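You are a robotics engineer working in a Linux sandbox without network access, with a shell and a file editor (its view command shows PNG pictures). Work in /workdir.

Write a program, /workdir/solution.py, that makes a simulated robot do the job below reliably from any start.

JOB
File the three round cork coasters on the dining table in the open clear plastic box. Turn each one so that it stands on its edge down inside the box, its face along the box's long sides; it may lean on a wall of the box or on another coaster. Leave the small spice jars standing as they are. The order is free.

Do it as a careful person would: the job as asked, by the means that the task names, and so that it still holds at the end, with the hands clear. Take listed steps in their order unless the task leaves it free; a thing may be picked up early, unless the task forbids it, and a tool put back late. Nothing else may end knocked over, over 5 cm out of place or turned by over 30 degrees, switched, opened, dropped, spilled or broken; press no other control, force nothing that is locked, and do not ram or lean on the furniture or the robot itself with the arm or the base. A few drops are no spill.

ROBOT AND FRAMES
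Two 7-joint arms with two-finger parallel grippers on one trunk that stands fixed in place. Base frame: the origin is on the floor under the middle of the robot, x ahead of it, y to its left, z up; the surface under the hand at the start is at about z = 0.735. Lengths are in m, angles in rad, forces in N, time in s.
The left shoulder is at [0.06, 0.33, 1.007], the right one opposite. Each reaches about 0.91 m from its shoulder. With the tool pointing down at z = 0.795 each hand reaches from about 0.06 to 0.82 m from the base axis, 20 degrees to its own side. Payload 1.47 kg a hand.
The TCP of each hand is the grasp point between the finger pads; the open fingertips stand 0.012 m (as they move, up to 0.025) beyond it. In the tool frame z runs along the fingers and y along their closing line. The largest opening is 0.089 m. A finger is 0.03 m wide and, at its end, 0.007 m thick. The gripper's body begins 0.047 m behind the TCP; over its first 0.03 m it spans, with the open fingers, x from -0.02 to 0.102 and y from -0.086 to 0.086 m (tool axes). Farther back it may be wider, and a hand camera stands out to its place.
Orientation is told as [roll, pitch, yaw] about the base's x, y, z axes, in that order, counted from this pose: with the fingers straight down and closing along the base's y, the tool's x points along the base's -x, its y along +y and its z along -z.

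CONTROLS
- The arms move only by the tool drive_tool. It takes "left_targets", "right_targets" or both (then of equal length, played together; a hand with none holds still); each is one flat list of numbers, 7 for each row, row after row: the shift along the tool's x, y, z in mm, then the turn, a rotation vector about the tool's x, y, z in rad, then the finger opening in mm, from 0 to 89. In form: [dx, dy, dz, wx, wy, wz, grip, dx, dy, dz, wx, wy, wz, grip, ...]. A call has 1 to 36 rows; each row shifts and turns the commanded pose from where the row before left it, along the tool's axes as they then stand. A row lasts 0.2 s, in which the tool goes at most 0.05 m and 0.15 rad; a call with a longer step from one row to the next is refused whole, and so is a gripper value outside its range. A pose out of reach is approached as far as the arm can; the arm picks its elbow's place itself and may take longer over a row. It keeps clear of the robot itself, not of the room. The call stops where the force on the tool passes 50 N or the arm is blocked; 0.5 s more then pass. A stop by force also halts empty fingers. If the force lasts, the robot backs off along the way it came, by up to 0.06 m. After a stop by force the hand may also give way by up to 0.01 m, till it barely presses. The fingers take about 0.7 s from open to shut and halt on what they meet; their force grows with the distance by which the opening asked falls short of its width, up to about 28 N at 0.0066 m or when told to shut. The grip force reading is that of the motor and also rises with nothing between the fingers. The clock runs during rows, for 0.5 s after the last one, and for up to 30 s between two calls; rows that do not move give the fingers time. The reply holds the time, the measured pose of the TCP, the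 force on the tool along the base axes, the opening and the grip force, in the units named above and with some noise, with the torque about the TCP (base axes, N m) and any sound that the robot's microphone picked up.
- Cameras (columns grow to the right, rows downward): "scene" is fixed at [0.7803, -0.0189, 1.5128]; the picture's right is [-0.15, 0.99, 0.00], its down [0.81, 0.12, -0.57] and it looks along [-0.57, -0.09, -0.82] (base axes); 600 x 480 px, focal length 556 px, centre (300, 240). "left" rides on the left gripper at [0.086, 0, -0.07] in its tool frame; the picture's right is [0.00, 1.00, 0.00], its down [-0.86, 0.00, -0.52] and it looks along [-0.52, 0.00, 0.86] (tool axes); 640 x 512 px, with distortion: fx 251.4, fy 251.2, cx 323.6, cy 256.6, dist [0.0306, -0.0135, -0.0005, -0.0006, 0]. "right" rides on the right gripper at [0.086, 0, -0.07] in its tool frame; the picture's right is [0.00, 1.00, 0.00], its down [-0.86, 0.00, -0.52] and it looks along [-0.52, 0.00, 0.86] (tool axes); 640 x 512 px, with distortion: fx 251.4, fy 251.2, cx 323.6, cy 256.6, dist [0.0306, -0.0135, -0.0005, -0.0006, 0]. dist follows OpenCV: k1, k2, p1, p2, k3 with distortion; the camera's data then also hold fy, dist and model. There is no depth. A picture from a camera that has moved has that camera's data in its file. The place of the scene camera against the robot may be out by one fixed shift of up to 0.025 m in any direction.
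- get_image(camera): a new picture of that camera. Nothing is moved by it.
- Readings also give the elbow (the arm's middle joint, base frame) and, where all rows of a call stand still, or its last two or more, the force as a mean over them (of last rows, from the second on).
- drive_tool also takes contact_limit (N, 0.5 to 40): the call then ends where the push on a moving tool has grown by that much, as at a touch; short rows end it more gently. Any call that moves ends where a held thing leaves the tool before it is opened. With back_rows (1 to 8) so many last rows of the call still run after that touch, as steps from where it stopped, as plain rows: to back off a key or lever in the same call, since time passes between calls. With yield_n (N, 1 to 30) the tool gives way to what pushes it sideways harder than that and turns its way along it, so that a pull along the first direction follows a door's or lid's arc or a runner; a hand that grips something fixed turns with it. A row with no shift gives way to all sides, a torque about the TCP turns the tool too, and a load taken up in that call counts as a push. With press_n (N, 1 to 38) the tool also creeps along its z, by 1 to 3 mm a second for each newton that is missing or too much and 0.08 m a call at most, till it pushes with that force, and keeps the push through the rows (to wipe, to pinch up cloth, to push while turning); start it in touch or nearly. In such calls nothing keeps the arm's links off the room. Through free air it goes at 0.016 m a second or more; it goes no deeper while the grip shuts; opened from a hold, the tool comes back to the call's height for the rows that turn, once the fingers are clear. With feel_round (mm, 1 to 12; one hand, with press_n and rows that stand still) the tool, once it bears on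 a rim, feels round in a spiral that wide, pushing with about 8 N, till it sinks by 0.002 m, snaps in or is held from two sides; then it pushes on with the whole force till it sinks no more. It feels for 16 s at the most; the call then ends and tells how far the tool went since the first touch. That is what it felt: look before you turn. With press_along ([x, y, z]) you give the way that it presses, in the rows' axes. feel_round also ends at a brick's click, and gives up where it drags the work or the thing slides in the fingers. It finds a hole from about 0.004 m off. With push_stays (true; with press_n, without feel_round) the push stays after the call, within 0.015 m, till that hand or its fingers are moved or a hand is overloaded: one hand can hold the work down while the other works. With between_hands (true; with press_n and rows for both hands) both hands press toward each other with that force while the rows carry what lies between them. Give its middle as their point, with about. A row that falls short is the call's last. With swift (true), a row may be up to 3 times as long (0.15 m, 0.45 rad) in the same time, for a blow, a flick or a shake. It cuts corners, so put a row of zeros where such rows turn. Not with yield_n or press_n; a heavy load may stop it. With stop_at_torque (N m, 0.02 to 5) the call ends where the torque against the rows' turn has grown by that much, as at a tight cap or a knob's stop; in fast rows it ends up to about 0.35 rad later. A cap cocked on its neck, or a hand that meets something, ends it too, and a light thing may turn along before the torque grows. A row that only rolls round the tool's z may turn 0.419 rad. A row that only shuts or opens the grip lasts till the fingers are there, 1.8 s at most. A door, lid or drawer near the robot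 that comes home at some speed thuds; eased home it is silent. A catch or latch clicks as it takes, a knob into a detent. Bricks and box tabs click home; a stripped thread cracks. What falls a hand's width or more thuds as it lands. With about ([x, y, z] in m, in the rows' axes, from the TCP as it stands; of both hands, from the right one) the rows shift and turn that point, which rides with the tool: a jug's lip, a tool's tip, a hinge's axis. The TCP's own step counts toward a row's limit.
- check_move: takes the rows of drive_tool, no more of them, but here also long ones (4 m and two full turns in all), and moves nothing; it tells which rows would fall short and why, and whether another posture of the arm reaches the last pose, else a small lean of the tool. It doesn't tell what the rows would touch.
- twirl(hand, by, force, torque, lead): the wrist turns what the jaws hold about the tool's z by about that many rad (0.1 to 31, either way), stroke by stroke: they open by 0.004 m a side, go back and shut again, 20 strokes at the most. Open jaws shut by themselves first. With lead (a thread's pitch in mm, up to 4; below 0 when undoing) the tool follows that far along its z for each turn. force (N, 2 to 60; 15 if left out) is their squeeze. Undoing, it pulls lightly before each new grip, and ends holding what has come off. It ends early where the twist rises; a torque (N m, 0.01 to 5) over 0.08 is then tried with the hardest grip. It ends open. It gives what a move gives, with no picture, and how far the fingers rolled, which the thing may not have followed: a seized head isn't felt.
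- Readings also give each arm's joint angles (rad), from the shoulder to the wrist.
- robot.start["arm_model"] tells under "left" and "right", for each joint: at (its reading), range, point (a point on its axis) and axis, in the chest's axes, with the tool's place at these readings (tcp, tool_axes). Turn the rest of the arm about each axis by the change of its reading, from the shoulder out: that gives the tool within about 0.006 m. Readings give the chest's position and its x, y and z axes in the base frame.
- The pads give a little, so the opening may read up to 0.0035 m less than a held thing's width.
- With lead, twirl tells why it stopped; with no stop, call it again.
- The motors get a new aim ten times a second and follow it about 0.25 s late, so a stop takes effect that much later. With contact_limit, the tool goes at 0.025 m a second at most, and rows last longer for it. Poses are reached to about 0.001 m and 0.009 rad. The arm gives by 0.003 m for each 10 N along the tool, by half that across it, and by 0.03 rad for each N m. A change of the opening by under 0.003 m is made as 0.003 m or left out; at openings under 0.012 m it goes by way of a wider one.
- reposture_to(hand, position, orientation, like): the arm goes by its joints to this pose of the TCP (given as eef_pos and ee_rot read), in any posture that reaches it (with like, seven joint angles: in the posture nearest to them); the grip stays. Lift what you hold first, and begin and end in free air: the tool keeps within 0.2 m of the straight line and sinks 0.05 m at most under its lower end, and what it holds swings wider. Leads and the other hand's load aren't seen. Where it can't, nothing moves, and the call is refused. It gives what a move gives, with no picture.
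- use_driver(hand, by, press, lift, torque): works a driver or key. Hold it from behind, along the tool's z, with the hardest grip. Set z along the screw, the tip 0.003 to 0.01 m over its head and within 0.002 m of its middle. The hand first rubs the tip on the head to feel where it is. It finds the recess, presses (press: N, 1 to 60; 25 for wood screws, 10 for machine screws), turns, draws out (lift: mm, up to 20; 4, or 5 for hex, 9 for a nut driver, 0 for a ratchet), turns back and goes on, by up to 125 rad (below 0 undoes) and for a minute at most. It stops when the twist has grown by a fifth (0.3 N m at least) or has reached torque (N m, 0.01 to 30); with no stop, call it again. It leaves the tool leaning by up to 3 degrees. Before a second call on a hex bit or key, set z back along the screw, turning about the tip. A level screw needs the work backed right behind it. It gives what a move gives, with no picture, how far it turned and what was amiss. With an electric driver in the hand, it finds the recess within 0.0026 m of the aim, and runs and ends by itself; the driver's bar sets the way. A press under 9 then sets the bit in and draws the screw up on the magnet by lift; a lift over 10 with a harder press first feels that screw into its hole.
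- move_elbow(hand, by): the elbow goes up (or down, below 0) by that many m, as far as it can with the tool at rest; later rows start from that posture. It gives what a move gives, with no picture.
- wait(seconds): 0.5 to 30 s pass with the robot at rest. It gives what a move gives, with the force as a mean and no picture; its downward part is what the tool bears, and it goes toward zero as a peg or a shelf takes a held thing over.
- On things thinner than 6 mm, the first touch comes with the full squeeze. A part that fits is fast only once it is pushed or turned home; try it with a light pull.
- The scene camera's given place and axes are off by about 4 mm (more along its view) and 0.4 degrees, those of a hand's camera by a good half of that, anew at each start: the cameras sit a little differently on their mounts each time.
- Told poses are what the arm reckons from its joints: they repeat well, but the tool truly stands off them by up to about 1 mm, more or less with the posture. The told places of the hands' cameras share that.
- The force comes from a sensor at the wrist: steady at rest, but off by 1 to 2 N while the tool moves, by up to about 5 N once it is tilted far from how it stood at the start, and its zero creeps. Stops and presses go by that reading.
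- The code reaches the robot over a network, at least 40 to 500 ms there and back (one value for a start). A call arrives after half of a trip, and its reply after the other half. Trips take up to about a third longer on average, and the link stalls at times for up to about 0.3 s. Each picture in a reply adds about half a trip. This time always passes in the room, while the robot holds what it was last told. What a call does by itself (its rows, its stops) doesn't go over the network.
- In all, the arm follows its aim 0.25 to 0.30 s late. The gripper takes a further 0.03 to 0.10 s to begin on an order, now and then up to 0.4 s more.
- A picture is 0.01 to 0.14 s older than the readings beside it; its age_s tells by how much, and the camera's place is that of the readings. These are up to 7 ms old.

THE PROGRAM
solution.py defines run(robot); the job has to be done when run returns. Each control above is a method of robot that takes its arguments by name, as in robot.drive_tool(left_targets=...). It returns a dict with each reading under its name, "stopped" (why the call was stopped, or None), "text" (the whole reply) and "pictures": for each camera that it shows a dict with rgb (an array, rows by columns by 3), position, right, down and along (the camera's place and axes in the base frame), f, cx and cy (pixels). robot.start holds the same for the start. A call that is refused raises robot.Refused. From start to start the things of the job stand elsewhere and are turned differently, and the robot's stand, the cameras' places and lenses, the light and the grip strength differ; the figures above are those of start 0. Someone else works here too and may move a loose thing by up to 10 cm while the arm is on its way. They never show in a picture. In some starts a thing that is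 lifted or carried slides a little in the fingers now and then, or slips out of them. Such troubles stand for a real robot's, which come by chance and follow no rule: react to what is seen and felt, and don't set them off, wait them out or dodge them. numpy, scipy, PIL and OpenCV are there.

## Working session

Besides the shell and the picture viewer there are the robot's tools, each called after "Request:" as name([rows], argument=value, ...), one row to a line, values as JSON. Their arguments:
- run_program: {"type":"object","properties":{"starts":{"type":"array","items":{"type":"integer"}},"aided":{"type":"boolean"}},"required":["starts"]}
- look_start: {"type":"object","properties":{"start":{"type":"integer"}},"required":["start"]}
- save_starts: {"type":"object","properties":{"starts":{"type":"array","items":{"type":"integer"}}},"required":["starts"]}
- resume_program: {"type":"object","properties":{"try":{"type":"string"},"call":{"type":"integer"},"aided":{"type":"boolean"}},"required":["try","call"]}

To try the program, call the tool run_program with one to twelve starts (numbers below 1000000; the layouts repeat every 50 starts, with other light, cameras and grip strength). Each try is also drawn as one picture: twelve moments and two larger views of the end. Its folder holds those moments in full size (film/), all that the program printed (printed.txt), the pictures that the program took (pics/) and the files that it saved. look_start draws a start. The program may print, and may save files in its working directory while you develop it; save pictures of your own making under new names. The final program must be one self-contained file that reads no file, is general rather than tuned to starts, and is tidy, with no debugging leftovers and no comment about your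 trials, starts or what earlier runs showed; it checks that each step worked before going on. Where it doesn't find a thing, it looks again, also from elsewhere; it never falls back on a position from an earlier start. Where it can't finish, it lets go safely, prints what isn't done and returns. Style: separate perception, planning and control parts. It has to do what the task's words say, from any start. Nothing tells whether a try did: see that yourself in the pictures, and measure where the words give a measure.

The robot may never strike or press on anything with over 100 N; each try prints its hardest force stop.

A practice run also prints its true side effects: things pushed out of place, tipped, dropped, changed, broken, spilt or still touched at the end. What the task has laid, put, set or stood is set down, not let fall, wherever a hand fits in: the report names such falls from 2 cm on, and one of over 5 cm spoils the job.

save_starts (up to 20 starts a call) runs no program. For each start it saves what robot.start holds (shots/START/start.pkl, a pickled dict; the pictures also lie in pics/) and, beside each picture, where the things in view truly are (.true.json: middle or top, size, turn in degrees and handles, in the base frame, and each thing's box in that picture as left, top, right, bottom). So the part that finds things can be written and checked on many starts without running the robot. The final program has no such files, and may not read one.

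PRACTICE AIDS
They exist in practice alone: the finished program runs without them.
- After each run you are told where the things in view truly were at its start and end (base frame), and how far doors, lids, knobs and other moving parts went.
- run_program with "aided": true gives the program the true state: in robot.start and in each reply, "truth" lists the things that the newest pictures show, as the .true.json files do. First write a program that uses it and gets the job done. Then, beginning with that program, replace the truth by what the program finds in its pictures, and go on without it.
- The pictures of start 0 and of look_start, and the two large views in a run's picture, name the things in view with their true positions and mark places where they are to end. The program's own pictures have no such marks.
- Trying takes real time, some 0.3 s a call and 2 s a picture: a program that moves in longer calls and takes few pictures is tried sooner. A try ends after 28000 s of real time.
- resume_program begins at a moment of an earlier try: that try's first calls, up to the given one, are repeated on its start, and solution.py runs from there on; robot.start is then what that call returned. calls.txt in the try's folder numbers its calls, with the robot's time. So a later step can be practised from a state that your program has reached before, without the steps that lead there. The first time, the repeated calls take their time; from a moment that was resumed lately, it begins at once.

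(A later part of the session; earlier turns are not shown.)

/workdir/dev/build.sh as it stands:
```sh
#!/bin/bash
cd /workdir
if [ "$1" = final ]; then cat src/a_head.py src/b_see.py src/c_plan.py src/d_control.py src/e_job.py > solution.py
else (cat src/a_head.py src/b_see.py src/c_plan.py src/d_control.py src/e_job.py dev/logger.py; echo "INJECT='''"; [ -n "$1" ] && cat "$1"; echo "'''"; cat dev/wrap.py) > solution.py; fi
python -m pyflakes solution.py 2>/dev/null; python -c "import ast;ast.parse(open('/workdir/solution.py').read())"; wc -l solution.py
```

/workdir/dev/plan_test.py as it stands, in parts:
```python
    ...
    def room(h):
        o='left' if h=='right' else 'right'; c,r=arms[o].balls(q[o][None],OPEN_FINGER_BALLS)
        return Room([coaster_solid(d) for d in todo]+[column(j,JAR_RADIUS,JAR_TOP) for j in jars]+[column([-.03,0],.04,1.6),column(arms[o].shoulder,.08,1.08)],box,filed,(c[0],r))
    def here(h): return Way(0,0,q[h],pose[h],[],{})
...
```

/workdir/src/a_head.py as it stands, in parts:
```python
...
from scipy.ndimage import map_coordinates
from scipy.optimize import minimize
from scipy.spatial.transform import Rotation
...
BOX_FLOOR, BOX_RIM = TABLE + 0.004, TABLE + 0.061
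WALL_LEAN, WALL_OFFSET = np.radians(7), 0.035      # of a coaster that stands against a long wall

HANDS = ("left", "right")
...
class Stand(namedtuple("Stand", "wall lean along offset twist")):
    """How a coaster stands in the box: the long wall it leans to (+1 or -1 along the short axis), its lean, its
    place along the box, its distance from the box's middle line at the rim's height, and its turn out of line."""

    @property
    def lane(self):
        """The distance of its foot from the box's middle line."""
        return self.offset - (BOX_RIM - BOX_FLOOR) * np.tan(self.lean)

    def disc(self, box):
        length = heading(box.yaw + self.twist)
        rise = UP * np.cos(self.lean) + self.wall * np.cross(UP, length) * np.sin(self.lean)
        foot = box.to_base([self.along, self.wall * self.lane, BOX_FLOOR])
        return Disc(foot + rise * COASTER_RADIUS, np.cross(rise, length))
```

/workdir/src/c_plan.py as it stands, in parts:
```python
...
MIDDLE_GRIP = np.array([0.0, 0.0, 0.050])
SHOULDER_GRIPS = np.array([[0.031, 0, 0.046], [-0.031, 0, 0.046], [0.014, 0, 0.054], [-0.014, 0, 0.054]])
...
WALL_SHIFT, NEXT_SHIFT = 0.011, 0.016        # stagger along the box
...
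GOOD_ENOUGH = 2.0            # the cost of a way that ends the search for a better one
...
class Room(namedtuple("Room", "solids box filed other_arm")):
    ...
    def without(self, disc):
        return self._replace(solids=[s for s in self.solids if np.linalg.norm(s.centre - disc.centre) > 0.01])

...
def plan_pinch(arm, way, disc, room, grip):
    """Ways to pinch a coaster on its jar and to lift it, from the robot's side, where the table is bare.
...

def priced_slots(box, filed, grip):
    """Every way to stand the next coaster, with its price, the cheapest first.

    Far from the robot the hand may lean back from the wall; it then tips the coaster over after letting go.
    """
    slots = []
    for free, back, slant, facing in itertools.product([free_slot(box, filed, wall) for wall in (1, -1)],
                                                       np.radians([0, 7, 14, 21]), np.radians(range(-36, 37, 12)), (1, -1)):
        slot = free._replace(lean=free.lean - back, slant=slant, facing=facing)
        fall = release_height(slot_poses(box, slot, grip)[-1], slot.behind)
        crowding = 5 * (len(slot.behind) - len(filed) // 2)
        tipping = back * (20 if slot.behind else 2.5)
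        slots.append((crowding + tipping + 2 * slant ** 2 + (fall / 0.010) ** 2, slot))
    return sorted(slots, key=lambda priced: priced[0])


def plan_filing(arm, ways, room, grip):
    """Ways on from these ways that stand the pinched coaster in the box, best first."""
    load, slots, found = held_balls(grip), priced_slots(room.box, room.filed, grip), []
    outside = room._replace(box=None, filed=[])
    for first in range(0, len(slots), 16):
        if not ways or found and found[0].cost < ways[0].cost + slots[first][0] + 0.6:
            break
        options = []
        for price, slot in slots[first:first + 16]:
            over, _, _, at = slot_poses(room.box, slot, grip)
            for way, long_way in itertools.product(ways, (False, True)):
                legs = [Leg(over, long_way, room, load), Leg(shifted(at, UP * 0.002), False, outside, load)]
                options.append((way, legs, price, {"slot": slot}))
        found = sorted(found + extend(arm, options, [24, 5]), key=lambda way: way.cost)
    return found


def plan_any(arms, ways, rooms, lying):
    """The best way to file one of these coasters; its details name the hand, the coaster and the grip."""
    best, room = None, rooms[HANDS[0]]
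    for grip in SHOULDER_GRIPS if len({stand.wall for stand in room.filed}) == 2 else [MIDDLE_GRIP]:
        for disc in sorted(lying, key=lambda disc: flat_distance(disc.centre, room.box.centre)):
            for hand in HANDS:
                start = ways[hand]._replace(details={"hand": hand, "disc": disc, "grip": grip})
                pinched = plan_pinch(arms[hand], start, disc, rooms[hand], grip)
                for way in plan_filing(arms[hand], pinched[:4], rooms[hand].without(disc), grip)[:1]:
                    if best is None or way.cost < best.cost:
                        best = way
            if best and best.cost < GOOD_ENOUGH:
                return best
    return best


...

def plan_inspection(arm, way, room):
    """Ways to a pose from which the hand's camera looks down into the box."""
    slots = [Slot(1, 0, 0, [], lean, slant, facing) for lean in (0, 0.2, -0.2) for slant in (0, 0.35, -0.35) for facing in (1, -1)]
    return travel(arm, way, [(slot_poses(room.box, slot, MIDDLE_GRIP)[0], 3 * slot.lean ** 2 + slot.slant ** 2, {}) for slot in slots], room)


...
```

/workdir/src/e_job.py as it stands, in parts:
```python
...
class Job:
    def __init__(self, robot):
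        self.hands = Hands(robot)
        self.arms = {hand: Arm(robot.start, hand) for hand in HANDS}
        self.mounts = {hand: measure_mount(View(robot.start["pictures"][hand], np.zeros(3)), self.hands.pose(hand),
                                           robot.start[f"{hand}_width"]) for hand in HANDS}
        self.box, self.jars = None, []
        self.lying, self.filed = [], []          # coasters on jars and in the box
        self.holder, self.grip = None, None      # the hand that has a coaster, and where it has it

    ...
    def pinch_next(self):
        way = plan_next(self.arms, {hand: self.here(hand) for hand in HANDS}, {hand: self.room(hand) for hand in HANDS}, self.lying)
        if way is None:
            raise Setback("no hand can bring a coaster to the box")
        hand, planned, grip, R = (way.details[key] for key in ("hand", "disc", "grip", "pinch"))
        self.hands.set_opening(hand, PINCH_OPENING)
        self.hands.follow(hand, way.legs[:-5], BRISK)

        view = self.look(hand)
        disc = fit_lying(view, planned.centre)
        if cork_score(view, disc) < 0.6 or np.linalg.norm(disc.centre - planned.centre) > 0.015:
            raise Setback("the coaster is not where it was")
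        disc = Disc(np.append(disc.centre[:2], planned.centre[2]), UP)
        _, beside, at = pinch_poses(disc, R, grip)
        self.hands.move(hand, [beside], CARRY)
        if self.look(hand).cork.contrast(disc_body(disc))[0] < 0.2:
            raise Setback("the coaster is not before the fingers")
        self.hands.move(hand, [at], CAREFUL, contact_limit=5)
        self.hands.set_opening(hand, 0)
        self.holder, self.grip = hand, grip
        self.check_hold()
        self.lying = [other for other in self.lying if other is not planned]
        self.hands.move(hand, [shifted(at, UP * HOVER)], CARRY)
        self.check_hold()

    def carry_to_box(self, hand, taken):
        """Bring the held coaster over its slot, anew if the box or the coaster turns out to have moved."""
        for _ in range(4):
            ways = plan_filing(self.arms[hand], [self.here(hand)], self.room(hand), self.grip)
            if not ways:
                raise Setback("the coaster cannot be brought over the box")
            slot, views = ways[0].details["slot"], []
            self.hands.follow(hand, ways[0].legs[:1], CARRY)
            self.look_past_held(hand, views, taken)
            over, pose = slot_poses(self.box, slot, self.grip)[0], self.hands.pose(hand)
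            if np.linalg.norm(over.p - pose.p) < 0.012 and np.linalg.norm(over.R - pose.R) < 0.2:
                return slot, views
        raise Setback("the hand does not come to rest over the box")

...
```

```bash
cd /workdir; python - <<'E'
s=open('src/c_plan.py').read()
a=s.index("def plan_any("); b=s.index("def plan_inspection(")
s=s[:a]+'''def bare_walls(filed):
    return [wall for wall in WALLS if all(stand.wall != wall for stand in filed)]


def plan_coaster(arms, ways, rooms, disc, walls, grips):
    """The best way to file this coaster at one of these walls, or None; its details tell how."""
    best = None
    for grip in grips:
        for hand in HANDS:
            start = ways[hand]._replace(details={"hand": hand, "disc": disc, "grip": grip})
            pinched = plan_pinch(arms[hand], start, disc, rooms[hand], grip)
            for way in plan_filing(arms[hand], pinched[:4], rooms[hand].without(disc), grip, walls)[:1]:
                if best is None or way.cost < best.cost:
                    best = way
        if best and best.cost < GOOD_ENOUGH:
            break
    return best


def plan_next(arms, ways, rooms, lying):
    """Share out the coasters, one to each bare wall and the rest against those; return the way to begin with."""
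    filed = rooms[HANDS[0]].filed
    bare = bare_walls(filed)
    lined = filed + [Stand(wall, WALL_LEAN, wall * WALL_SHIFT, WALL_OFFSET, 0) for wall in bare]
    later = {hand: room._replace(filed=lined) for hand, room in rooms.items()}
    options = [[plan_coaster(arms, ways, rooms, disc, [wall], [MIDDLE_GRIP]) for wall in bare]
               + [plan_coaster(arms, ways, later, disc, WALLS, SHOULDER_GRIPS)] for disc in lying]
    costs = np.array([[way.cost if way else 100 for way in row] for row in options])
    places = list(range(len(bare))) + [len(bare)] * max(len(lying) - len(bare), 0)
    shared = [options[row][places[col]] for row, col in zip(*linear_sum_assignment(costs[:, places] ** 2))]
    due = [way for way in shared if way and bool(way.details["slot"].behind) != bool(bare)]
    return max(due, key=lambda way: way.cost, default=None)


'''+s[b:]
s=s.replace("def priced_slots(box, filed, grip):","def priced_slots(box, filed, grip, walls):").replace("for wall in (1, -1)],\n                                                       np.radians([0, 7","for wall in walls],\n                                                       np.radians([0, 7")
s=s.replace("        crowding = 5 * (len(slot.behind) - len(filed) // 2)\n","").replace("crowding + tipping","tipping")
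s=s.replace("def plan_filing(arm, ways, room, grip):","def plan_filing(arm, ways, room, grip, walls):").replace("priced_slots(room.box, room.filed, grip), []","priced_slots(room.box, room.filed, grip, walls), []")
s=s.replace("Ways on from these ways that stand the pinched coaster in the box, best first.","Ways on from these ways that stand the pinched coaster at one of these walls, best first.")
open('src/c_plan.py','w').write(s)
s=open('src/a_head.py').read()
s=s.replace("import minimize","import linear_sum_assignment, minimize").replace("WALL_LEAN, WALL_OFFSET =","WALLS = (1, -1)                                    # the box's long walls, along its short axis\nWALL_LEAN, WALL_OFFSET =")
s=s.replace("the long wall it leans to (+1 or -1 along the short axis), its lean, its\n    place along the box, its","the wall it leans to, its lean, its place along the box,\n    its")
open('src/a_head.py','w').write(s)
s=open('src/e_job.py').read()
s=s.replace('''            ways = plan_filing(self.arms[hand], [self.here(hand)], self.room(hand), self.grip)
''','''            walls = bare_walls(self.filed) or WALLS
            for choice in ([self.wall] if self.wall in walls else [], walls):
                ways = plan_filing(self.arms[hand], [self.here(hand)], self.room(hand), self.grip, choice)
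                if ways:
                    break
''').replace("        self.holder, self.grip = hand, grip\n","        self.holder, self.grip, self.wall = hand, grip, way.details[\"slot\"].wall\n")
s=s.replace("        self.holder, self.grip = None, None      # the hand that has a coaster, and where it has it","        self.holder = self.grip = self.wall = None      # the hand that has a coaster, where in it, and for which wall")
open('src/e_job.py','w').write(s)
E
export OMP_NUM_THREADS=1 OPENBLAS_NUM_THREADS=1; (python dev/plan_test.py $(seq 0 19) > dev/p1.txt 2>&1 & python dev/plan_test.py $(seq 20 39) > dev/p2.txt 2>&1; wait); cat dev/p1.txt dev/p2.txt | tail -40 
```

```text
0 [ 0.51 -0.04 -1.08]|r 1.5 s12 l7 f0 7s|r 1.8 s0 l7 f0 3s|l 1.5 s-12 l6 f2 1s 0.031 0.13
1 [0.68 0.12 2.86]|r 1.6 s12 l7 f0 7s|r 3.1 s12 l-14 f0 3s|l 1.5 s12 l6 f2 1s 0.031 0.11
2 [0.52 0.02 2.71]|r 1.4 s0 l7 f0 6s|l 1.4 s0 l7 f0 3s|r 1.9 s-12 l6 f2 1s -0.031 0.11
3 [ 0.55  0.21 -1.57]|r 2.1 s24 l0 f0 7s|l 1.5 s0 l7 f0 4s|r 1.9 s12 l6 f2 1s -0.031 0.11
4 [ 0.51 -0.12 -3.02]|r 1.4 s0 l7 f0 7s|r 1.8 s0 l7 f0 3s|l 1.5 s0 l6 f4 1s 0.031 0.14
5 [ 0.64  0.04 -1.5 ]|l 1.7 s-24 l7 f0 7s|r 1.6 s12 l7 f0 3s|l 1.8 s-12 l6 f2 1s -0.031 0.13
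6 [0.71 0.02 1.22]|r 2.1 s-24 l0 f0 7s|r 1.5 s-12 l7 f0 3s|l 1.6 s0 l6 f4 1s 0.031 0.16
7 [ 0.55 -0.27  1.64]|l 2.5 s24 l-7 f0 10s|r 1.4 s-12 l7 f0 5s|r 1.9 s-12 l6 f2 1s -0.031 0.05
8 [ 0.57  0.14 -1.19]|r 1.8 s12 l7 f0 7s|l 1.4 s0 l7 f0 3s|l 1.8 s-12 l6 f2 1s -0.031 1.00
9 [0.66 0.18 1.2 ]|r 1.9 s-24 l7 f0 6s|l 1.7 s0 l0 f0 4s|r 2.0 s-12 l6 f2 2s -0.031 0.11
10 [0.65 0.02 2.39]|r 1.5 s0 l7 f0 6s|l 1.4 s12 l7 f0 3s|l 1.8 s12 l6 f2 1s 0.031 1.00
11 [ 0.59  0.12 -2.27]|r 1.6 s12 l7 f0 6s|r 2.2 s12 l7 f0 3s|l 1.5 s0 l6 f4 1s 0.031 1.00
12 [ 0.51 -0.03  0.07]|r 1.4 s0 l7 f0 6s|l 1.4 s0 l7 f0 3s|r 2.0 s12 l6 f2 1s -0.031 0.11
13 [0.72 0.16 1.24]|l 2.0 s0 l-7 f0 8s|l 1.4 s0 l7 f0 4s|r 2.1 s-24 l6 f5 2s -0.014 0.14
14 [ 0.63  0.15 -1.41]|r 1.6 s12 l7 f0 6s|l 1.4 s-12 l7 f0 3s|l 2.0 s-12 l6 f2 1s -0.031 1.00
15 [ 0.77  0.09 -3.  ]|l 2.1 s12 l7 f0 9s|r 1.9 s24 l7 f0 4s|l 1.5 s12 l6 f2 1s 0.031 1.00
16 [0.62 0.07 2.51]|r 1.5 s0 l7 f0 5s|l 1.5 s0 l7 f0 3s|r 2.0 s0 l6 f4 2s -0.031 0.11
17 [ 0.51 -0.01  0.14]|r 1.4 s0 l7 f0 5s|l 1.4 s0 l7 f0 2s|r 2.0 s12 l6 f2 1s -0.031 1.00
18 [0.59 0.09 1.22]|r 1.5 s-12 l7 f0 6s|l 1.4 s12 l7 f0 2s|l 2.0 s12 l6 f2 2s -0.031 0.11
19 [ 0.61  0.15 -2.29]|r 1.6 s12 l7 f0 5s|r 2.2 s12 l7 f0 3s|l 1.5 s0 l6 f4 1s 0.031 1.00
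20 [0.6  0.14 3.04]|r 1.5 s0 l7 f0 7s|l 1.4 s0 l7 f0 3s|l 2.1 s0 l6 f4 2s -0.031 1.00
21 [ 0.55  0.09 -1.66]|r 1.5 s12 l7 f0 6s|l 1.4 s-12 l7 f0 3s|r 1.9 s12 l6 f2 1s -0.031 0.11
22 [0.71 0.1  1.55]|l 2.1 s12 l-7 f0 6s|l 1.9 s0 l7 f0 3s|r 1.7 s-12 l6 f2 1s 0.031 0.10
23 [ 0.57 -0.19  1.5 ]|l 1.8 s24 l7 f0 8s|r 1.4 s0 l7 f0 4s|r 1.9 s-12 l6 f2 1s -0.031 0.08
24 [ 0.5  -0.1  -2.43]|r 1.4 s12 l7 f0 7s|r 1.9 s0 l7 f0 4s|l 1.6 s0 l6 f4 1s 0.031 0.13
25 [ 0.69  0.03 -3.12]|r 1.6 s12 l7 f0 6s|r 2.5 s24 l7 f0 3s|l 1.5 s12 l6 f2 1s 0.031 0.11
26 [ 0.46 -0.02 -1.5 ]|l 2.3 s0 l-14 f0 7s|r 1.4 s12 l7 f0 3s|r 1.9 s12 l6 f2 1s -0.031 0.11
27 [ 0.62  0.17 -1.83]|r 1.6 s12 l7 f0 7s|l 1.5 s0 l7 f0 3s|r 1.7 s12 l6 f2 1s 0.031 1.00
28 [0.53 0.01 1.05]|r 1.4 s-12 l7 f0 6s|l 1.4 s12 l7 f0 4s|l 2.0 s12 l6 f2 2s -0.031 0.11
29 [ 0.6  -0.02 -0.07]|r 1.4 s0 l7 f0 6s|r 1.6 s-12 l7 f0 2s|l 1.5 s0 l6 f4 1s 0.031 1.00
30 [0.73 0.15 0.16]|r 1.9 s-24 l7 f0 8s|l 1.5 s-12 l7 f0 4s|l 2.2 s0 l6 f4 2s -0.031 0.10
31 [ 0.61  0.12 -2.65]|r 1.6 s12 l7 f0 6s|r 2.4 s12 l7 f0 4s|l 1.5 s0 l6 f4 1s 0.031 0.11
32 [0.74 0.14 0.37]|r 2.0 s-24 l7 f0 8s|l 1.5 s0 l7 f0 3s|l 2.2 s-12 l6 f2 2s -0.031 0.11
33 [0.61 0.1  1.97]|r 1.5 s-12 l7 f0 6s|l 1.4 s12 l7 f0 3s|r 1.9 s-12 l6 f2 1s -0.031 0.11
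34 [ 0.72  0.14 -1.66]|l 2.1 s-12 l-7 f0 8s|r 1.9 s24 l7 f0 5s|l 1.6 s0 l6 f4 1s -0.031 0.11
35 [ 0.67  0.03 -1.5 ]|l 1.9 s-12 l0 f0 7s|r 1.6 s12 l7 f0 3s|r 2.0 s12 l6 f2 1s -0.031 1.00
36 [ 0.51 -0.01  2.16]|l 1.5 s12 l7 f0 6s|r 1.4 s-12 l7 f0 3s|r 1.8 s-12 l6 f2 1s -0.031 0.11
37 [0.62 0.13 2.51]|r 1.6 s-12 l7 f0 8s|l 1.4 s12 l7 f0 4s|l 1.8 s12 l6 f2 1s -0.031 1.00
38 [ 0.58  0.09 -0.98]|r 1.5 s12 l7 f0 6s|l 1.4 s0 l7 f0 3s|r 1.9 s12 l6 f2 1s -0.031 0.11
39 [ 0.61  0.13 -2.72]|r 1.6 s12 l7 f0 5s|l 1.4 s0 l7 f0 3s|l 2.1 s0 l6 f4 2s -0.031 0.11
```

```bash
cd /workdir; dev/build.sh
```

```text
1161 solution.py
```

Request:
run_program(starts=[1,3,6,7,13,22,26,34,35,9,17,30], aided=true)

```text
start 1: the program ran to its end; ended at 175 s after 69 calls; force stops 0; side effects: none; picture: runs/016_start1/film.png
truly, at the start (base frame, m): cork coaster middle [0.37, 0.0, 0.834], turned 90.0 degrees; food box top [0.68, 0.119, 0.739], turned 164.0 degrees; cork coaster middle [0.45, 0.18, 0.834], turned 90.0 degrees; cork coaster middle [0.45, -0.2, 0.834], turned 90.0 degrees; spice jar middle [0.45, 0.18, 0.781], turned 90.0 degrees; spice jar middle [0.45, -0.2, 0.781], turned 90.0 degrees; spice jar middle [0.37, 0.0, 0.781], turned 90.0 degrees; food box middle [0.68, 0.119, 0.765], turned 164.0 degrees; autumn mug middle [0.588, -0.489, 0.788], turned -130.0 degrees; round trivet middle [0.772, -0.139, 0.739], turned 90.0 degrees
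truly, at the end (base frame, m): cork coaster middle [0.695, 0.15, 0.785], turned -33.0 degrees; food box top [0.679, 0.12, 0.739], turned 164.0 degrees; cork coaster middle [0.669, 0.149, 0.785], turned 151.0 degrees; cork coaster middle [0.661, 0.089, 0.786], turned -7.0 degrees; plastic box lid middle [0.625, -0.625, 0.988], turned 130.0 degrees; lid middle [0.45, -0.2, 0.823], turned 90.0 degrees; autumn mug middle [0.588, -0.489, 0.788], turned -130.0 degrees; lid middle [0.45, 0.18, 0.823], turned 90.0 degrees; spice jar middle [0.45, -0.2, 0.781], turned 90.0 degrees; spice jar middle [0.45, 0.18, 0.781], turned 90.0 degrees; steel roasting pan middle [0.71, -0.725, 0.937], turned 130.0 degrees
All coasters stand in the box.
r(3,49)l7 r(2,49)l-14 l(30,45)l5 seen [10, 8, 6] t 174.6

start 3: the program ran to its end; ended at 157 s after 66 calls; force stops 0; side effects: none; picture: runs/016_start3/film.png
truly, at the start (base frame, m): cork coaster middle [0.37, 0.05, 0.834], turned 90.0 degrees; food box top [0.553, 0.208, 0.739], turned -90.0 degrees; cork coaster middle [0.45, 0.23, 0.834], turned 90.0 degrees; cork coaster middle [0.45, -0.15, 0.834], turned 90.0 degrees; spice jar middle [0.45, -0.15, 0.781], turned 90.0 degrees; spice jar middle [0.37, 0.05, 0.781], turned 90.0 degrees; spice jar middle [0.45, 0.23, 0.781], turned 90.0 degrees; autumn mug middle [0.588, -0.439, 0.788], turned -130.0 degrees; food box middle [0.553, 0.208, 0.765], turned -90.0 degrees; round trivet middle [0.772, -0.089, 0.739], turned 90.0 degrees
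truly, at the end (base frame, m): cork coaster middle [0.526, 0.192, 0.786], turned 21.0 degrees; food box top [0.553, 0.21, 0.739], turned -90.0 degrees; cork coaster middle [0.519, 0.219, 0.785], turned -103.0 degrees; cork coaster middle [0.586, 0.204, 0.785], turned -129.0 degrees; lid middle [0.45, 0.23, 0.823], turned 90.0 degrees; autumn mug middle [0.588, -0.439, 0.788], turned -130.0 degrees; spice jar middle [0.45, 0.23, 0.781], turned 90.0 degrees; lid middle [0.45, -0.15, 0.823], turned 90.0 degrees; food box middle [0.553, 0.21, 0.765], turned -90.0 degrees; spice jar middle [0.45, -0.15, 0.781], turned 90.0 degrees; lid middle [0.37, 0.05, 0.823], turned 90.0 degrees; copper roasting pan middle [0.71, -0.675, 0.859], turned 130.0 degrees
All coasters stand in the box.
r(3,48)l0 l(-0,50)l7 r(-33,44)l5 seen [7, 8, 6] t 156.6

start 6: the program ran to its end; ended at 153 s after 66 calls; force stops 0; side effects: none; picture: runs/016_start6/film.png
truly, at the start (base frame, m): cork coaster middle [0.42, -0.05, 0.834], turned 90.0 degrees; food box top [0.712, 0.024, 0.739], turned 70.0 degrees; cork coaster middle [0.5, 0.13, 0.834], turned 90.0 degrees; cork coaster middle [0.5, -0.25, 0.834], turned 90.0 degrees; spice jar middle [0.5, -0.25, 0.781], turned 90.0 degrees; spice jar middle [0.5, 0.13, 0.781], turned 90.0 degrees; spice jar middle [0.42, -0.05, 0.781], turned 90.0 degrees; food box middle [0.712, 0.024, 0.765], turned 70.0 degrees; autumn mug middle [0.638, -0.539, 0.788], turned -130.0 degrees; round trivet middle [0.822, -0.189, 0.739], turned 90.0 degrees
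truly, at the end (base frame, m): cork coaster middle [0.684, 0.048, 0.786], turned -42.0 degrees; food box top [0.712, 0.027, 0.739], turned 70.0 degrees; cork coaster middle [0.682, 0.019, 0.786], turned -123.0 degrees; cork coaster middle [0.741, 0.009, 0.785], turned -127.0 degrees; lid middle [0.5, -0.25, 0.823], turned 90.0 degrees; spice jar middle [0.5, -0.25, 0.781], turned 90.0 degrees; plastic box lid middle [0.675, -0.675, 0.988], turned 130.0 degrees; autumn mug middle [0.638, -0.539, 0.788], turned -130.0 degrees; lid middle [0.5, 0.13, 0.823], turned 90.0 degrees; spice jar middle [0.5, 0.13, 0.781], turned 90.0 degrees; oilcloth clip middle [0.282, -0.63, 0.723], turned 90.0 degrees; lid middle [0.42, -0.05, 0.823], turned 90.0 degrees; plastic tub middle [0.495, -0.76, 0.805], turned 90.0 degrees
All coasters stand in the box.
r(5,51)l0 r(1,49)l7 l(30,45)l5 seen [5, 7, 7] t 153.0

start 7: the program ran to its end; ended at 170 s after 67 calls; force stops 0; side effects: none; picture: runs/016_start7/film.png
truly, at the start (base frame, m): cork coaster middle [0.37, -0.05, 0.834], turned 90.0 degrees; food box top [0.554, -0.268, 0.739], turned 94.0 degrees; cork coaster middle [0.45, 0.13, 0.834], turned 90.0 degrees; cork coaster middle [0.45, -0.25, 0.834], turned 90.0 degrees; spice jar middle [0.45, -0.25, 0.781], turned 90.0 degrees; spice jar middle [0.45, 0.13, 0.781], turned 90.0 degrees; food box middle [0.554, -0.268, 0.765], turned 94.0 degrees; spice jar middle [0.37, -0.05, 0.781], turned 90.0 degrees; autumn mug middle [0.588, -0.539, 0.788], turned -130.0 degrees; plastic box lid middle [0.625, -0.675, 0.988], turned 130.0 degrees
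truly, at the end (base frame, m): cork coaster middle [0.578, -0.252, 0.785], turned 127.0 degrees; food box top [0.556, -0.268, 0.739], turned 96.0 degrees; cork coaster middle [0.587, -0.285, 0.785], turned -60.0 degrees; cork coaster middle [0.522, -0.263, 0.785], turned -69.0 degrees; lid middle [0.45, -0.25, 0.823], turned 90.0 degrees; spice jar middle [0.45, -0.25, 0.781], turned 90.0 degrees; plastic box lid middle [0.625, -0.675, 0.988], turned 130.0 degrees; autumn mug middle [0.588, -0.539, 0.788], turned -130.0 degrees; food box middle [0.556, -0.268, 0.765], turned 96.0 degrees; lid middle [0.45, 0.13, 0.823], turned 90.0 degrees; spice jar middle [0.45, 0.13, 0.781], turned 90.0 degrees; plastic tub middle [0.445, -0.76, 0.805], turned 90.0 degrees; oilcloth clip middle [0.232, -0.63, 0.723], turned 90.0 degrees; lid middle [0.37, -0.05, 0.823], turned 90.0 degrees
All coasters stand in the box.
l(6,48)l-7 r(1,49)l7 r(-27,46)l5 seen [6, 7, 2] t 169.8

start 13: the program ran to its end; ended at 165 s after 66 calls; force stops 0; side effects: none; picture: runs/016_start13/film.png
truly, at the start (base frame, m): cork coaster middle [0.42, 0.0, 0.834], turned 90.0 degrees; food box top [0.724, 0.16, 0.739], turned 71.0 degrees; cork coaster middle [0.5, 0.18, 0.834], turned 90.0 degrees; cork coaster middle [0.5, -0.2, 0.834], turned 90.0 degrees; spice jar middle [0.5, -0.2, 0.781], turned 90.0 degrees; spice jar middle [0.42, 0.0, 0.781], turned 90.0 degrees; spice jar middle [0.5, 0.18, 0.781], turned 90.0 degrees; food box middle [0.724, 0.16, 0.765], turned 71.0 degrees; autumn mug middle [0.638, -0.489, 0.788], turned -130.0 degrees; round trivet middle [0.822, -0.139, 0.739], turned 90.0 degrees
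truly, at the end (base frame, m): cork coaster middle [0.694, 0.153, 0.786], turned -124.0 degrees; food box top [0.724, 0.161, 0.739], turned 71.0 degrees; cork coaster middle [0.755, 0.145, 0.785], turned -96.0 degrees; cork coaster middle [0.697, 0.182, 0.785], turned -60.0 degrees; lid middle [0.5, -0.2, 0.823], turned 90.0 degrees; lid middle [0.5, 0.18, 0.823], turned 90.0 degrees; autumn mug middle [0.638, -0.489, 0.788], turned -130.0 degrees; spice jar middle [0.5, -0.2, 0.781], turned 90.0 degrees; spice jar middle [0.5, 0.18, 0.781], turned 90.0 degrees
All coasters stand in the box.
r(1,48)l7 l(3,51)l-7 l(31,48)l6 seen [6, 6, 8] t 164.9

start 22: the program ran to its end; ended at 165 s after 67 calls; force stops 0; side effects: none; picture: runs/016_start22/film.png
truly, at the start (base frame, m): cork coaster middle [0.37, 0.0, 0.834], turned 90.0 degrees; food box top [0.707, 0.103, 0.739], turned 89.0 degrees; cork coaster middle [0.45, 0.18, 0.834], turned 90.0 degrees; cork coaster middle [0.45, -0.2, 0.834], turned 90.0 degrees; spice jar middle [0.45, -0.2, 0.781], turned 90.0 degrees; spice jar middle [0.45, 0.18, 0.781], turned 90.0 degrees; spice jar middle [0.37, 0.0, 0.781], turned 90.0 degrees; food box middle [0.707, 0.103, 0.765], turned 89.0 degrees; autumn mug middle [0.588, -0.489, 0.788], turned -130.0 degrees; round trivet middle [0.772, -0.139, 0.739], turned 90.0 degrees
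truly, at the end (base frame, m): cork coaster middle [0.673, 0.117, 0.785], turned -131.0 degrees; food box top [0.705, 0.105, 0.739], turned 89.0 degrees; cork coaster middle [0.739, 0.097, 0.785], turned -49.0 degrees; cork coaster middle [0.679, 0.087, 0.785], turned 82.0 degrees; plastic box lid middle [0.625, -0.625, 0.988], turned 130.0 degrees; lid middle [0.45, -0.2, 0.823], turned 90.0 degrees; lid middle [0.45, 0.18, 0.823], turned 90.0 degrees; autumn mug middle [0.588, -0.489, 0.788], turned -130.0 degrees; spice jar middle [0.45, -0.2, 0.781], turned 90.0 degrees; spice jar middle [0.45, 0.18, 0.781], turned 90.0 degrees; steel roasting pan middle [0.71, -0.725, 0.937], turned 130.0 degrees
All coasters stand in the box.
l(-0,49)l-7 l(0,49)l7 r(31,45)l5 seen [7, 7, 8] t 164.3

start 26: the program ran to its end; ended at 152 s after 66 calls; force stops 0; side effects: none; picture: runs/016_start26/film.png
truly, at the start (base frame, m): cork coaster middle [0.37, 0.0, 0.834], turned 90.0 degrees; food box top [0.461, -0.019, 0.739], turned -86.0 degrees; cork coaster middle [0.45, 0.18, 0.834], turned 90.0 degrees; cork coaster middle [0.45, -0.2, 0.834], turned 90.0 degrees; spice jar middle [0.45, 0.18, 0.781], turned 90.0 degrees; spice jar middle [0.45, -0.2, 0.781], turned 90.0 degrees; spice jar middle [0.37, 0.0, 0.781], turned 90.0 degrees; food box middle [0.461, -0.019, 0.765], turned -86.0 degrees; autumn mug middle [0.588, -0.489, 0.788], turned -130.0 degrees; round trivet middle [0.772, -0.139, 0.739], turned 90.0 degrees
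truly, at the end (base frame, m): cork coaster middle [0.436, -0.038, 0.785], turned -50.0 degrees; food box top [0.462, -0.02, 0.739], turned -86.0 degrees; cork coaster middle [0.428, -0.012, 0.785], turned -98.0 degrees; cork coaster middle [0.495, -0.029, 0.786], turned -118.0 degrees; lid middle [0.45, -0.2, 0.823], turned 90.0 degrees; lid middle [0.45, 0.18, 0.823], turned 90.0 degrees; autumn mug middle [0.588, -0.489, 0.788], turned -130.0 degrees; spice jar middle [0.45, -0.2, 0.781], turned 90.0 degrees; spice jar middle [0.45, 0.18, 0.781], turned 90.0 degrees; plastic tub middle [0.445, -0.71, 0.805], turned 90.0 degrees
All coasters stand in the box.
l(-0,48)l-14 r(2,50)l7 r(-28,48)l5 seen [6, 8, 6] t 151.6

start 34: the program ran to its end; ended at 211 s after 85 calls; force stops 0; side effects: none; picture: runs/016_start34/film.png
truly, at the start (base frame, m): cork coaster middle [0.42, 0.05, 0.834], turned 90.0 degrees; food box top [0.721, 0.137, 0.739], turned -95.0 degrees; cork coaster middle [0.5, 0.23, 0.834], turned 90.0 degrees; cork coaster middle [0.5, -0.15, 0.834], turned 90.0 degrees; spice jar middle [0.5, -0.15, 0.781], turned 90.0 degrees; spice jar middle [0.5, 0.23, 0.781], turned 90.0 degrees; spice jar middle [0.42, 0.05, 0.781], turned 90.0 degrees; food box middle [0.721, 0.137, 0.765], turned -95.0 degrees; autumn mug middle [0.638, -0.439, 0.788], turned -130.0 degrees
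truly, at the end (base frame, m): cork coaster middle [0.688, 0.152, 0.786], turned -120.0 degrees; food box top [0.72, 0.139, 0.739], turned -94.0 degrees; cork coaster middle [0.751, 0.124, 0.785], turned -84.0 degrees; cork coaster middle [0.695, 0.124, 0.785], turned -53.0 degrees; lid middle [0.5, 0.23, 0.823], turned 90.0 degrees; spice jar middle [0.5, 0.23, 0.781], turned 90.0 degrees; autumn mug middle [0.638, -0.439, 0.788], turned -130.0 degrees; lid middle [0.5, -0.15, 0.823], turned 90.0 degrees; oilcloth clip middle [0.282, -0.53, 0.723], turned 90.0 degrees; spice jar middle [0.5, -0.15, 0.781], turned 90.0 degrees; lid middle [0.42, 0.05, 0.823], turned 90.0 degrees
Setback: the box is not where it was.
All coasters stand in the box.
l(-2,48)l-7 l(-1,49)l7 r(-11,54)l5 seen [5, 11, 7] t 210.3

start 35: the program ran to its end; ended at 161 s after 66 calls; force stops 0; side effects: none; picture: runs/016_start35/film.png
truly, at the start (base frame, m): cork coaster middle [0.37, -0.05, 0.834], turned 90.0 degrees; food box top [0.669, 0.034, 0.739], turned -86.0 degrees; cork coaster middle [0.45, 0.13, 0.834], turned 90.0 degrees; cork coaster middle [0.45, -0.25, 0.834], turned 90.0 degrees; spice jar middle [0.45, 0.13, 0.781], turned 90.0 degrees; spice jar middle [0.45, -0.25, 0.781], turned 90.0 degrees; spice jar middle [0.37, -0.05, 0.781], turned 90.0 degrees; food box middle [0.669, 0.034, 0.765], turned -86.0 degrees
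truly, at the end (base frame, m): cork coaster middle [0.644, 0.019, 0.785], turned 51.0 degrees; food box top [0.669, 0.035, 0.739], turned -85.0 degrees; cork coaster middle [0.703, 0.027, 0.785], turned -47.0 degrees; cork coaster middle [0.635, 0.043, 0.786], turned -68.0 degrees; lid middle [0.45, -0.25, 0.823], turned 90.0 degrees; spice jar middle [0.45, -0.25, 0.781], turned 90.0 degrees; autumn mug middle [0.588, -0.539, 0.788], turned -130.0 degrees; lid middle [0.45, 0.13, 0.823], turned 90.0 degrees; spice jar middle [0.45, 0.13, 0.781], turned 90.0 degrees; plastic tub middle [0.445, -0.76, 0.805], turned 90.0 degrees; oilcloth clip middle [0.232, -0.63, 0.723], turned 90.0 degrees; lid middle [0.37, -0.05, 0.823], turned 90.0 degrees
All coasters stand in the box.
l(-0,49)l0 r(-2,49)l7 r(-32,44)l6 seen [9, 8, 6] t 160.6

start 9: the program ran to its end; ended at 159 s after 66 calls; force stops 0; side effects: none; picture: runs/016_start9/film.png
truly, at the start (base frame, m): cork coaster middle [0.37, 0.0, 0.834], turned 90.0 degrees; food box top [0.662, 0.178, 0.739], turned 69.0 degrees; cork coaster middle [0.45, 0.18, 0.834], turned 90.0 degrees; cork coaster middle [0.45, -0.2, 0.834], turned 90.0 degrees; spice jar middle [0.45, -0.2, 0.781], turned 90.0 degrees; spice jar middle [0.37, 0.0, 0.781], turned 90.0 degrees; spice jar middle [0.45, 0.18, 0.781], turned 90.0 degrees; food box middle [0.662, 0.178, 0.765], turned 69.0 degrees; oilcloth clip middle [0.739, 0.583, 0.723], turned 90.0 degrees; round trivet middle [0.772, -0.139, 0.739], turned 90.0 degrees; autumn mug middle [0.588, -0.489, 0.788], turned -130.0 degrees
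truly, at the end (base frame, m): cork coaster middle [0.631, 0.17, 0.785], turned 28.0 degrees; food box top [0.662, 0.179, 0.739], turned 69.0 degrees; cork coaster middle [0.688, 0.156, 0.785], turned -99.0 degrees; cork coaster middle [0.635, 0.201, 0.786], turned -29.0 degrees; lid middle [0.45, -0.2, 0.823], turned 90.0 degrees; lid middle [0.45, 0.18, 0.823], turned 90.0 degrees; autumn mug middle [0.588, -0.489, 0.788], turned -130.0 degrees; spice jar middle [0.45, -0.2, 0.781], turned 90.0 degrees; spice jar middle [0.45, 0.18, 0.781], turned 90.0 degrees; oilcloth clip middle [0.232, -0.58, 0.723], turned 90.0 degrees
All coasters stand in the box.
r(2,48)l7 l(-0,50)l0 r(-28,44)l6 seen [8, 6, 8] t 158.2

start 17: the program ran to its end; ended at 173 s after 68 calls; force stops 0; side effects: none; picture: runs/016_start17/film.png
truly, at the start (base frame, m): cork coaster middle [0.37, 0.0, 0.834], turned 90.0 degrees; food box top [0.507, -0.014, 0.739], turned 8.0 degrees; cork coaster middle [0.45, 0.18, 0.834], turned 90.0 degrees; cork coaster middle [0.45, -0.2, 0.834], turned 90.0 degrees; spice jar middle [0.45, 0.18, 0.781], turned 90.0 degrees; spice jar middle [0.45, -0.2, 0.781], turned 90.0 degrees; spice jar middle [0.37, 0.0, 0.781], turned 90.0 degrees; food box middle [0.507, -0.014, 0.765], turned 8.0 degrees
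truly, at the end (base frame, m): cork coaster middle [0.522, -0.039, 0.785], turned 50.0 degrees; food box top [0.507, -0.014, 0.739], turned 9.0 degrees; cork coaster middle [0.513, 0.02, 0.785], turned 172.0 degrees; cork coaster middle [0.502, -0.049, 0.785], turned 23.0 degrees; lid middle [0.45, -0.2, 0.823], turned 90.0 degrees; autumn mug middle [0.588, -0.489, 0.788], turned -130.0 degrees; lid middle [0.45, 0.18, 0.823], turned 90.0 degrees; spice jar middle [0.45, -0.2, 0.781], turned 90.0 degrees; spice jar middle [0.45, 0.18, 0.781], turned 90.0 degrees; oilcloth clip middle [0.232, -0.58, 0.723], turned 90.0 degrees
All coasters stand in the box.
r(1,49)l7 l(5,61)l7 r(-31,44)l5 seen [8, 8, 6] t 172.6

start 30: the program ran to its end; ended at 180 s after 69 calls; force stops 0; side effects: none; picture: runs/016_start30/film.png
truly, at the start (base frame, m): cork coaster middle [0.37, 0.05, 0.834], turned 90.0 degrees; food box top [0.729, 0.151, 0.739], turned 9.0 degrees; cork coaster middle [0.45, 0.23, 0.834], turned 90.0 degrees; cork coaster middle [0.45, -0.15, 0.834], turned 90.0 degrees; spice jar middle [0.45, -0.15, 0.781], turned 90.0 degrees; spice jar middle [0.45, 0.23, 0.781], turned 90.0 degrees; spice jar middle [0.37, 0.05, 0.781], turned 90.0 degrees; food box middle [0.729, 0.151, 0.765], turned 9.0 degrees; round trivet middle [0.772, -0.089, 0.739], turned 90.0 degrees; autumn mug middle [0.588, -0.439, 0.788], turned -130.0 degrees
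truly, at the end (base frame, m): cork coaster middle [0.705, 0.171, 0.786], turned 42.0 degrees; food box top [0.729, 0.15, 0.739], turned 10.0 degrees; cork coaster middle [0.731, 0.184, 0.785], turned -178.0 degrees; cork coaster middle [0.726, 0.115, 0.785], turned 18.0 degrees; lid middle [0.45, 0.23, 0.823], turned 90.0 degrees; autumn mug middle [0.588, -0.439, 0.788], turned -130.0 degrees; spice jar middle [0.45, 0.23, 0.781], turned 90.0 degrees; plastic tub middle [0.445, -0.66, 0.805], turned 90.0 degrees; lid middle [0.45, -0.15, 0.823], turned 90.0 degrees; spice jar middle [0.45, -0.15, 0.781], turned 90.0 degrees; oilcloth clip middle [0.232, -0.53, 0.723], turned 90.0 degrees; lid middle [0.37, 0.05, 0.823], turned 90.0 degrees; copper roasting pan middle [0.71, -0.675, 0.859], turned 130.0 degrees
All coasters stand in the box.
r(2,53)l7 l(1,50)l7 l(-27,48)l6 seen [7, 6, 7] t 179.5
```

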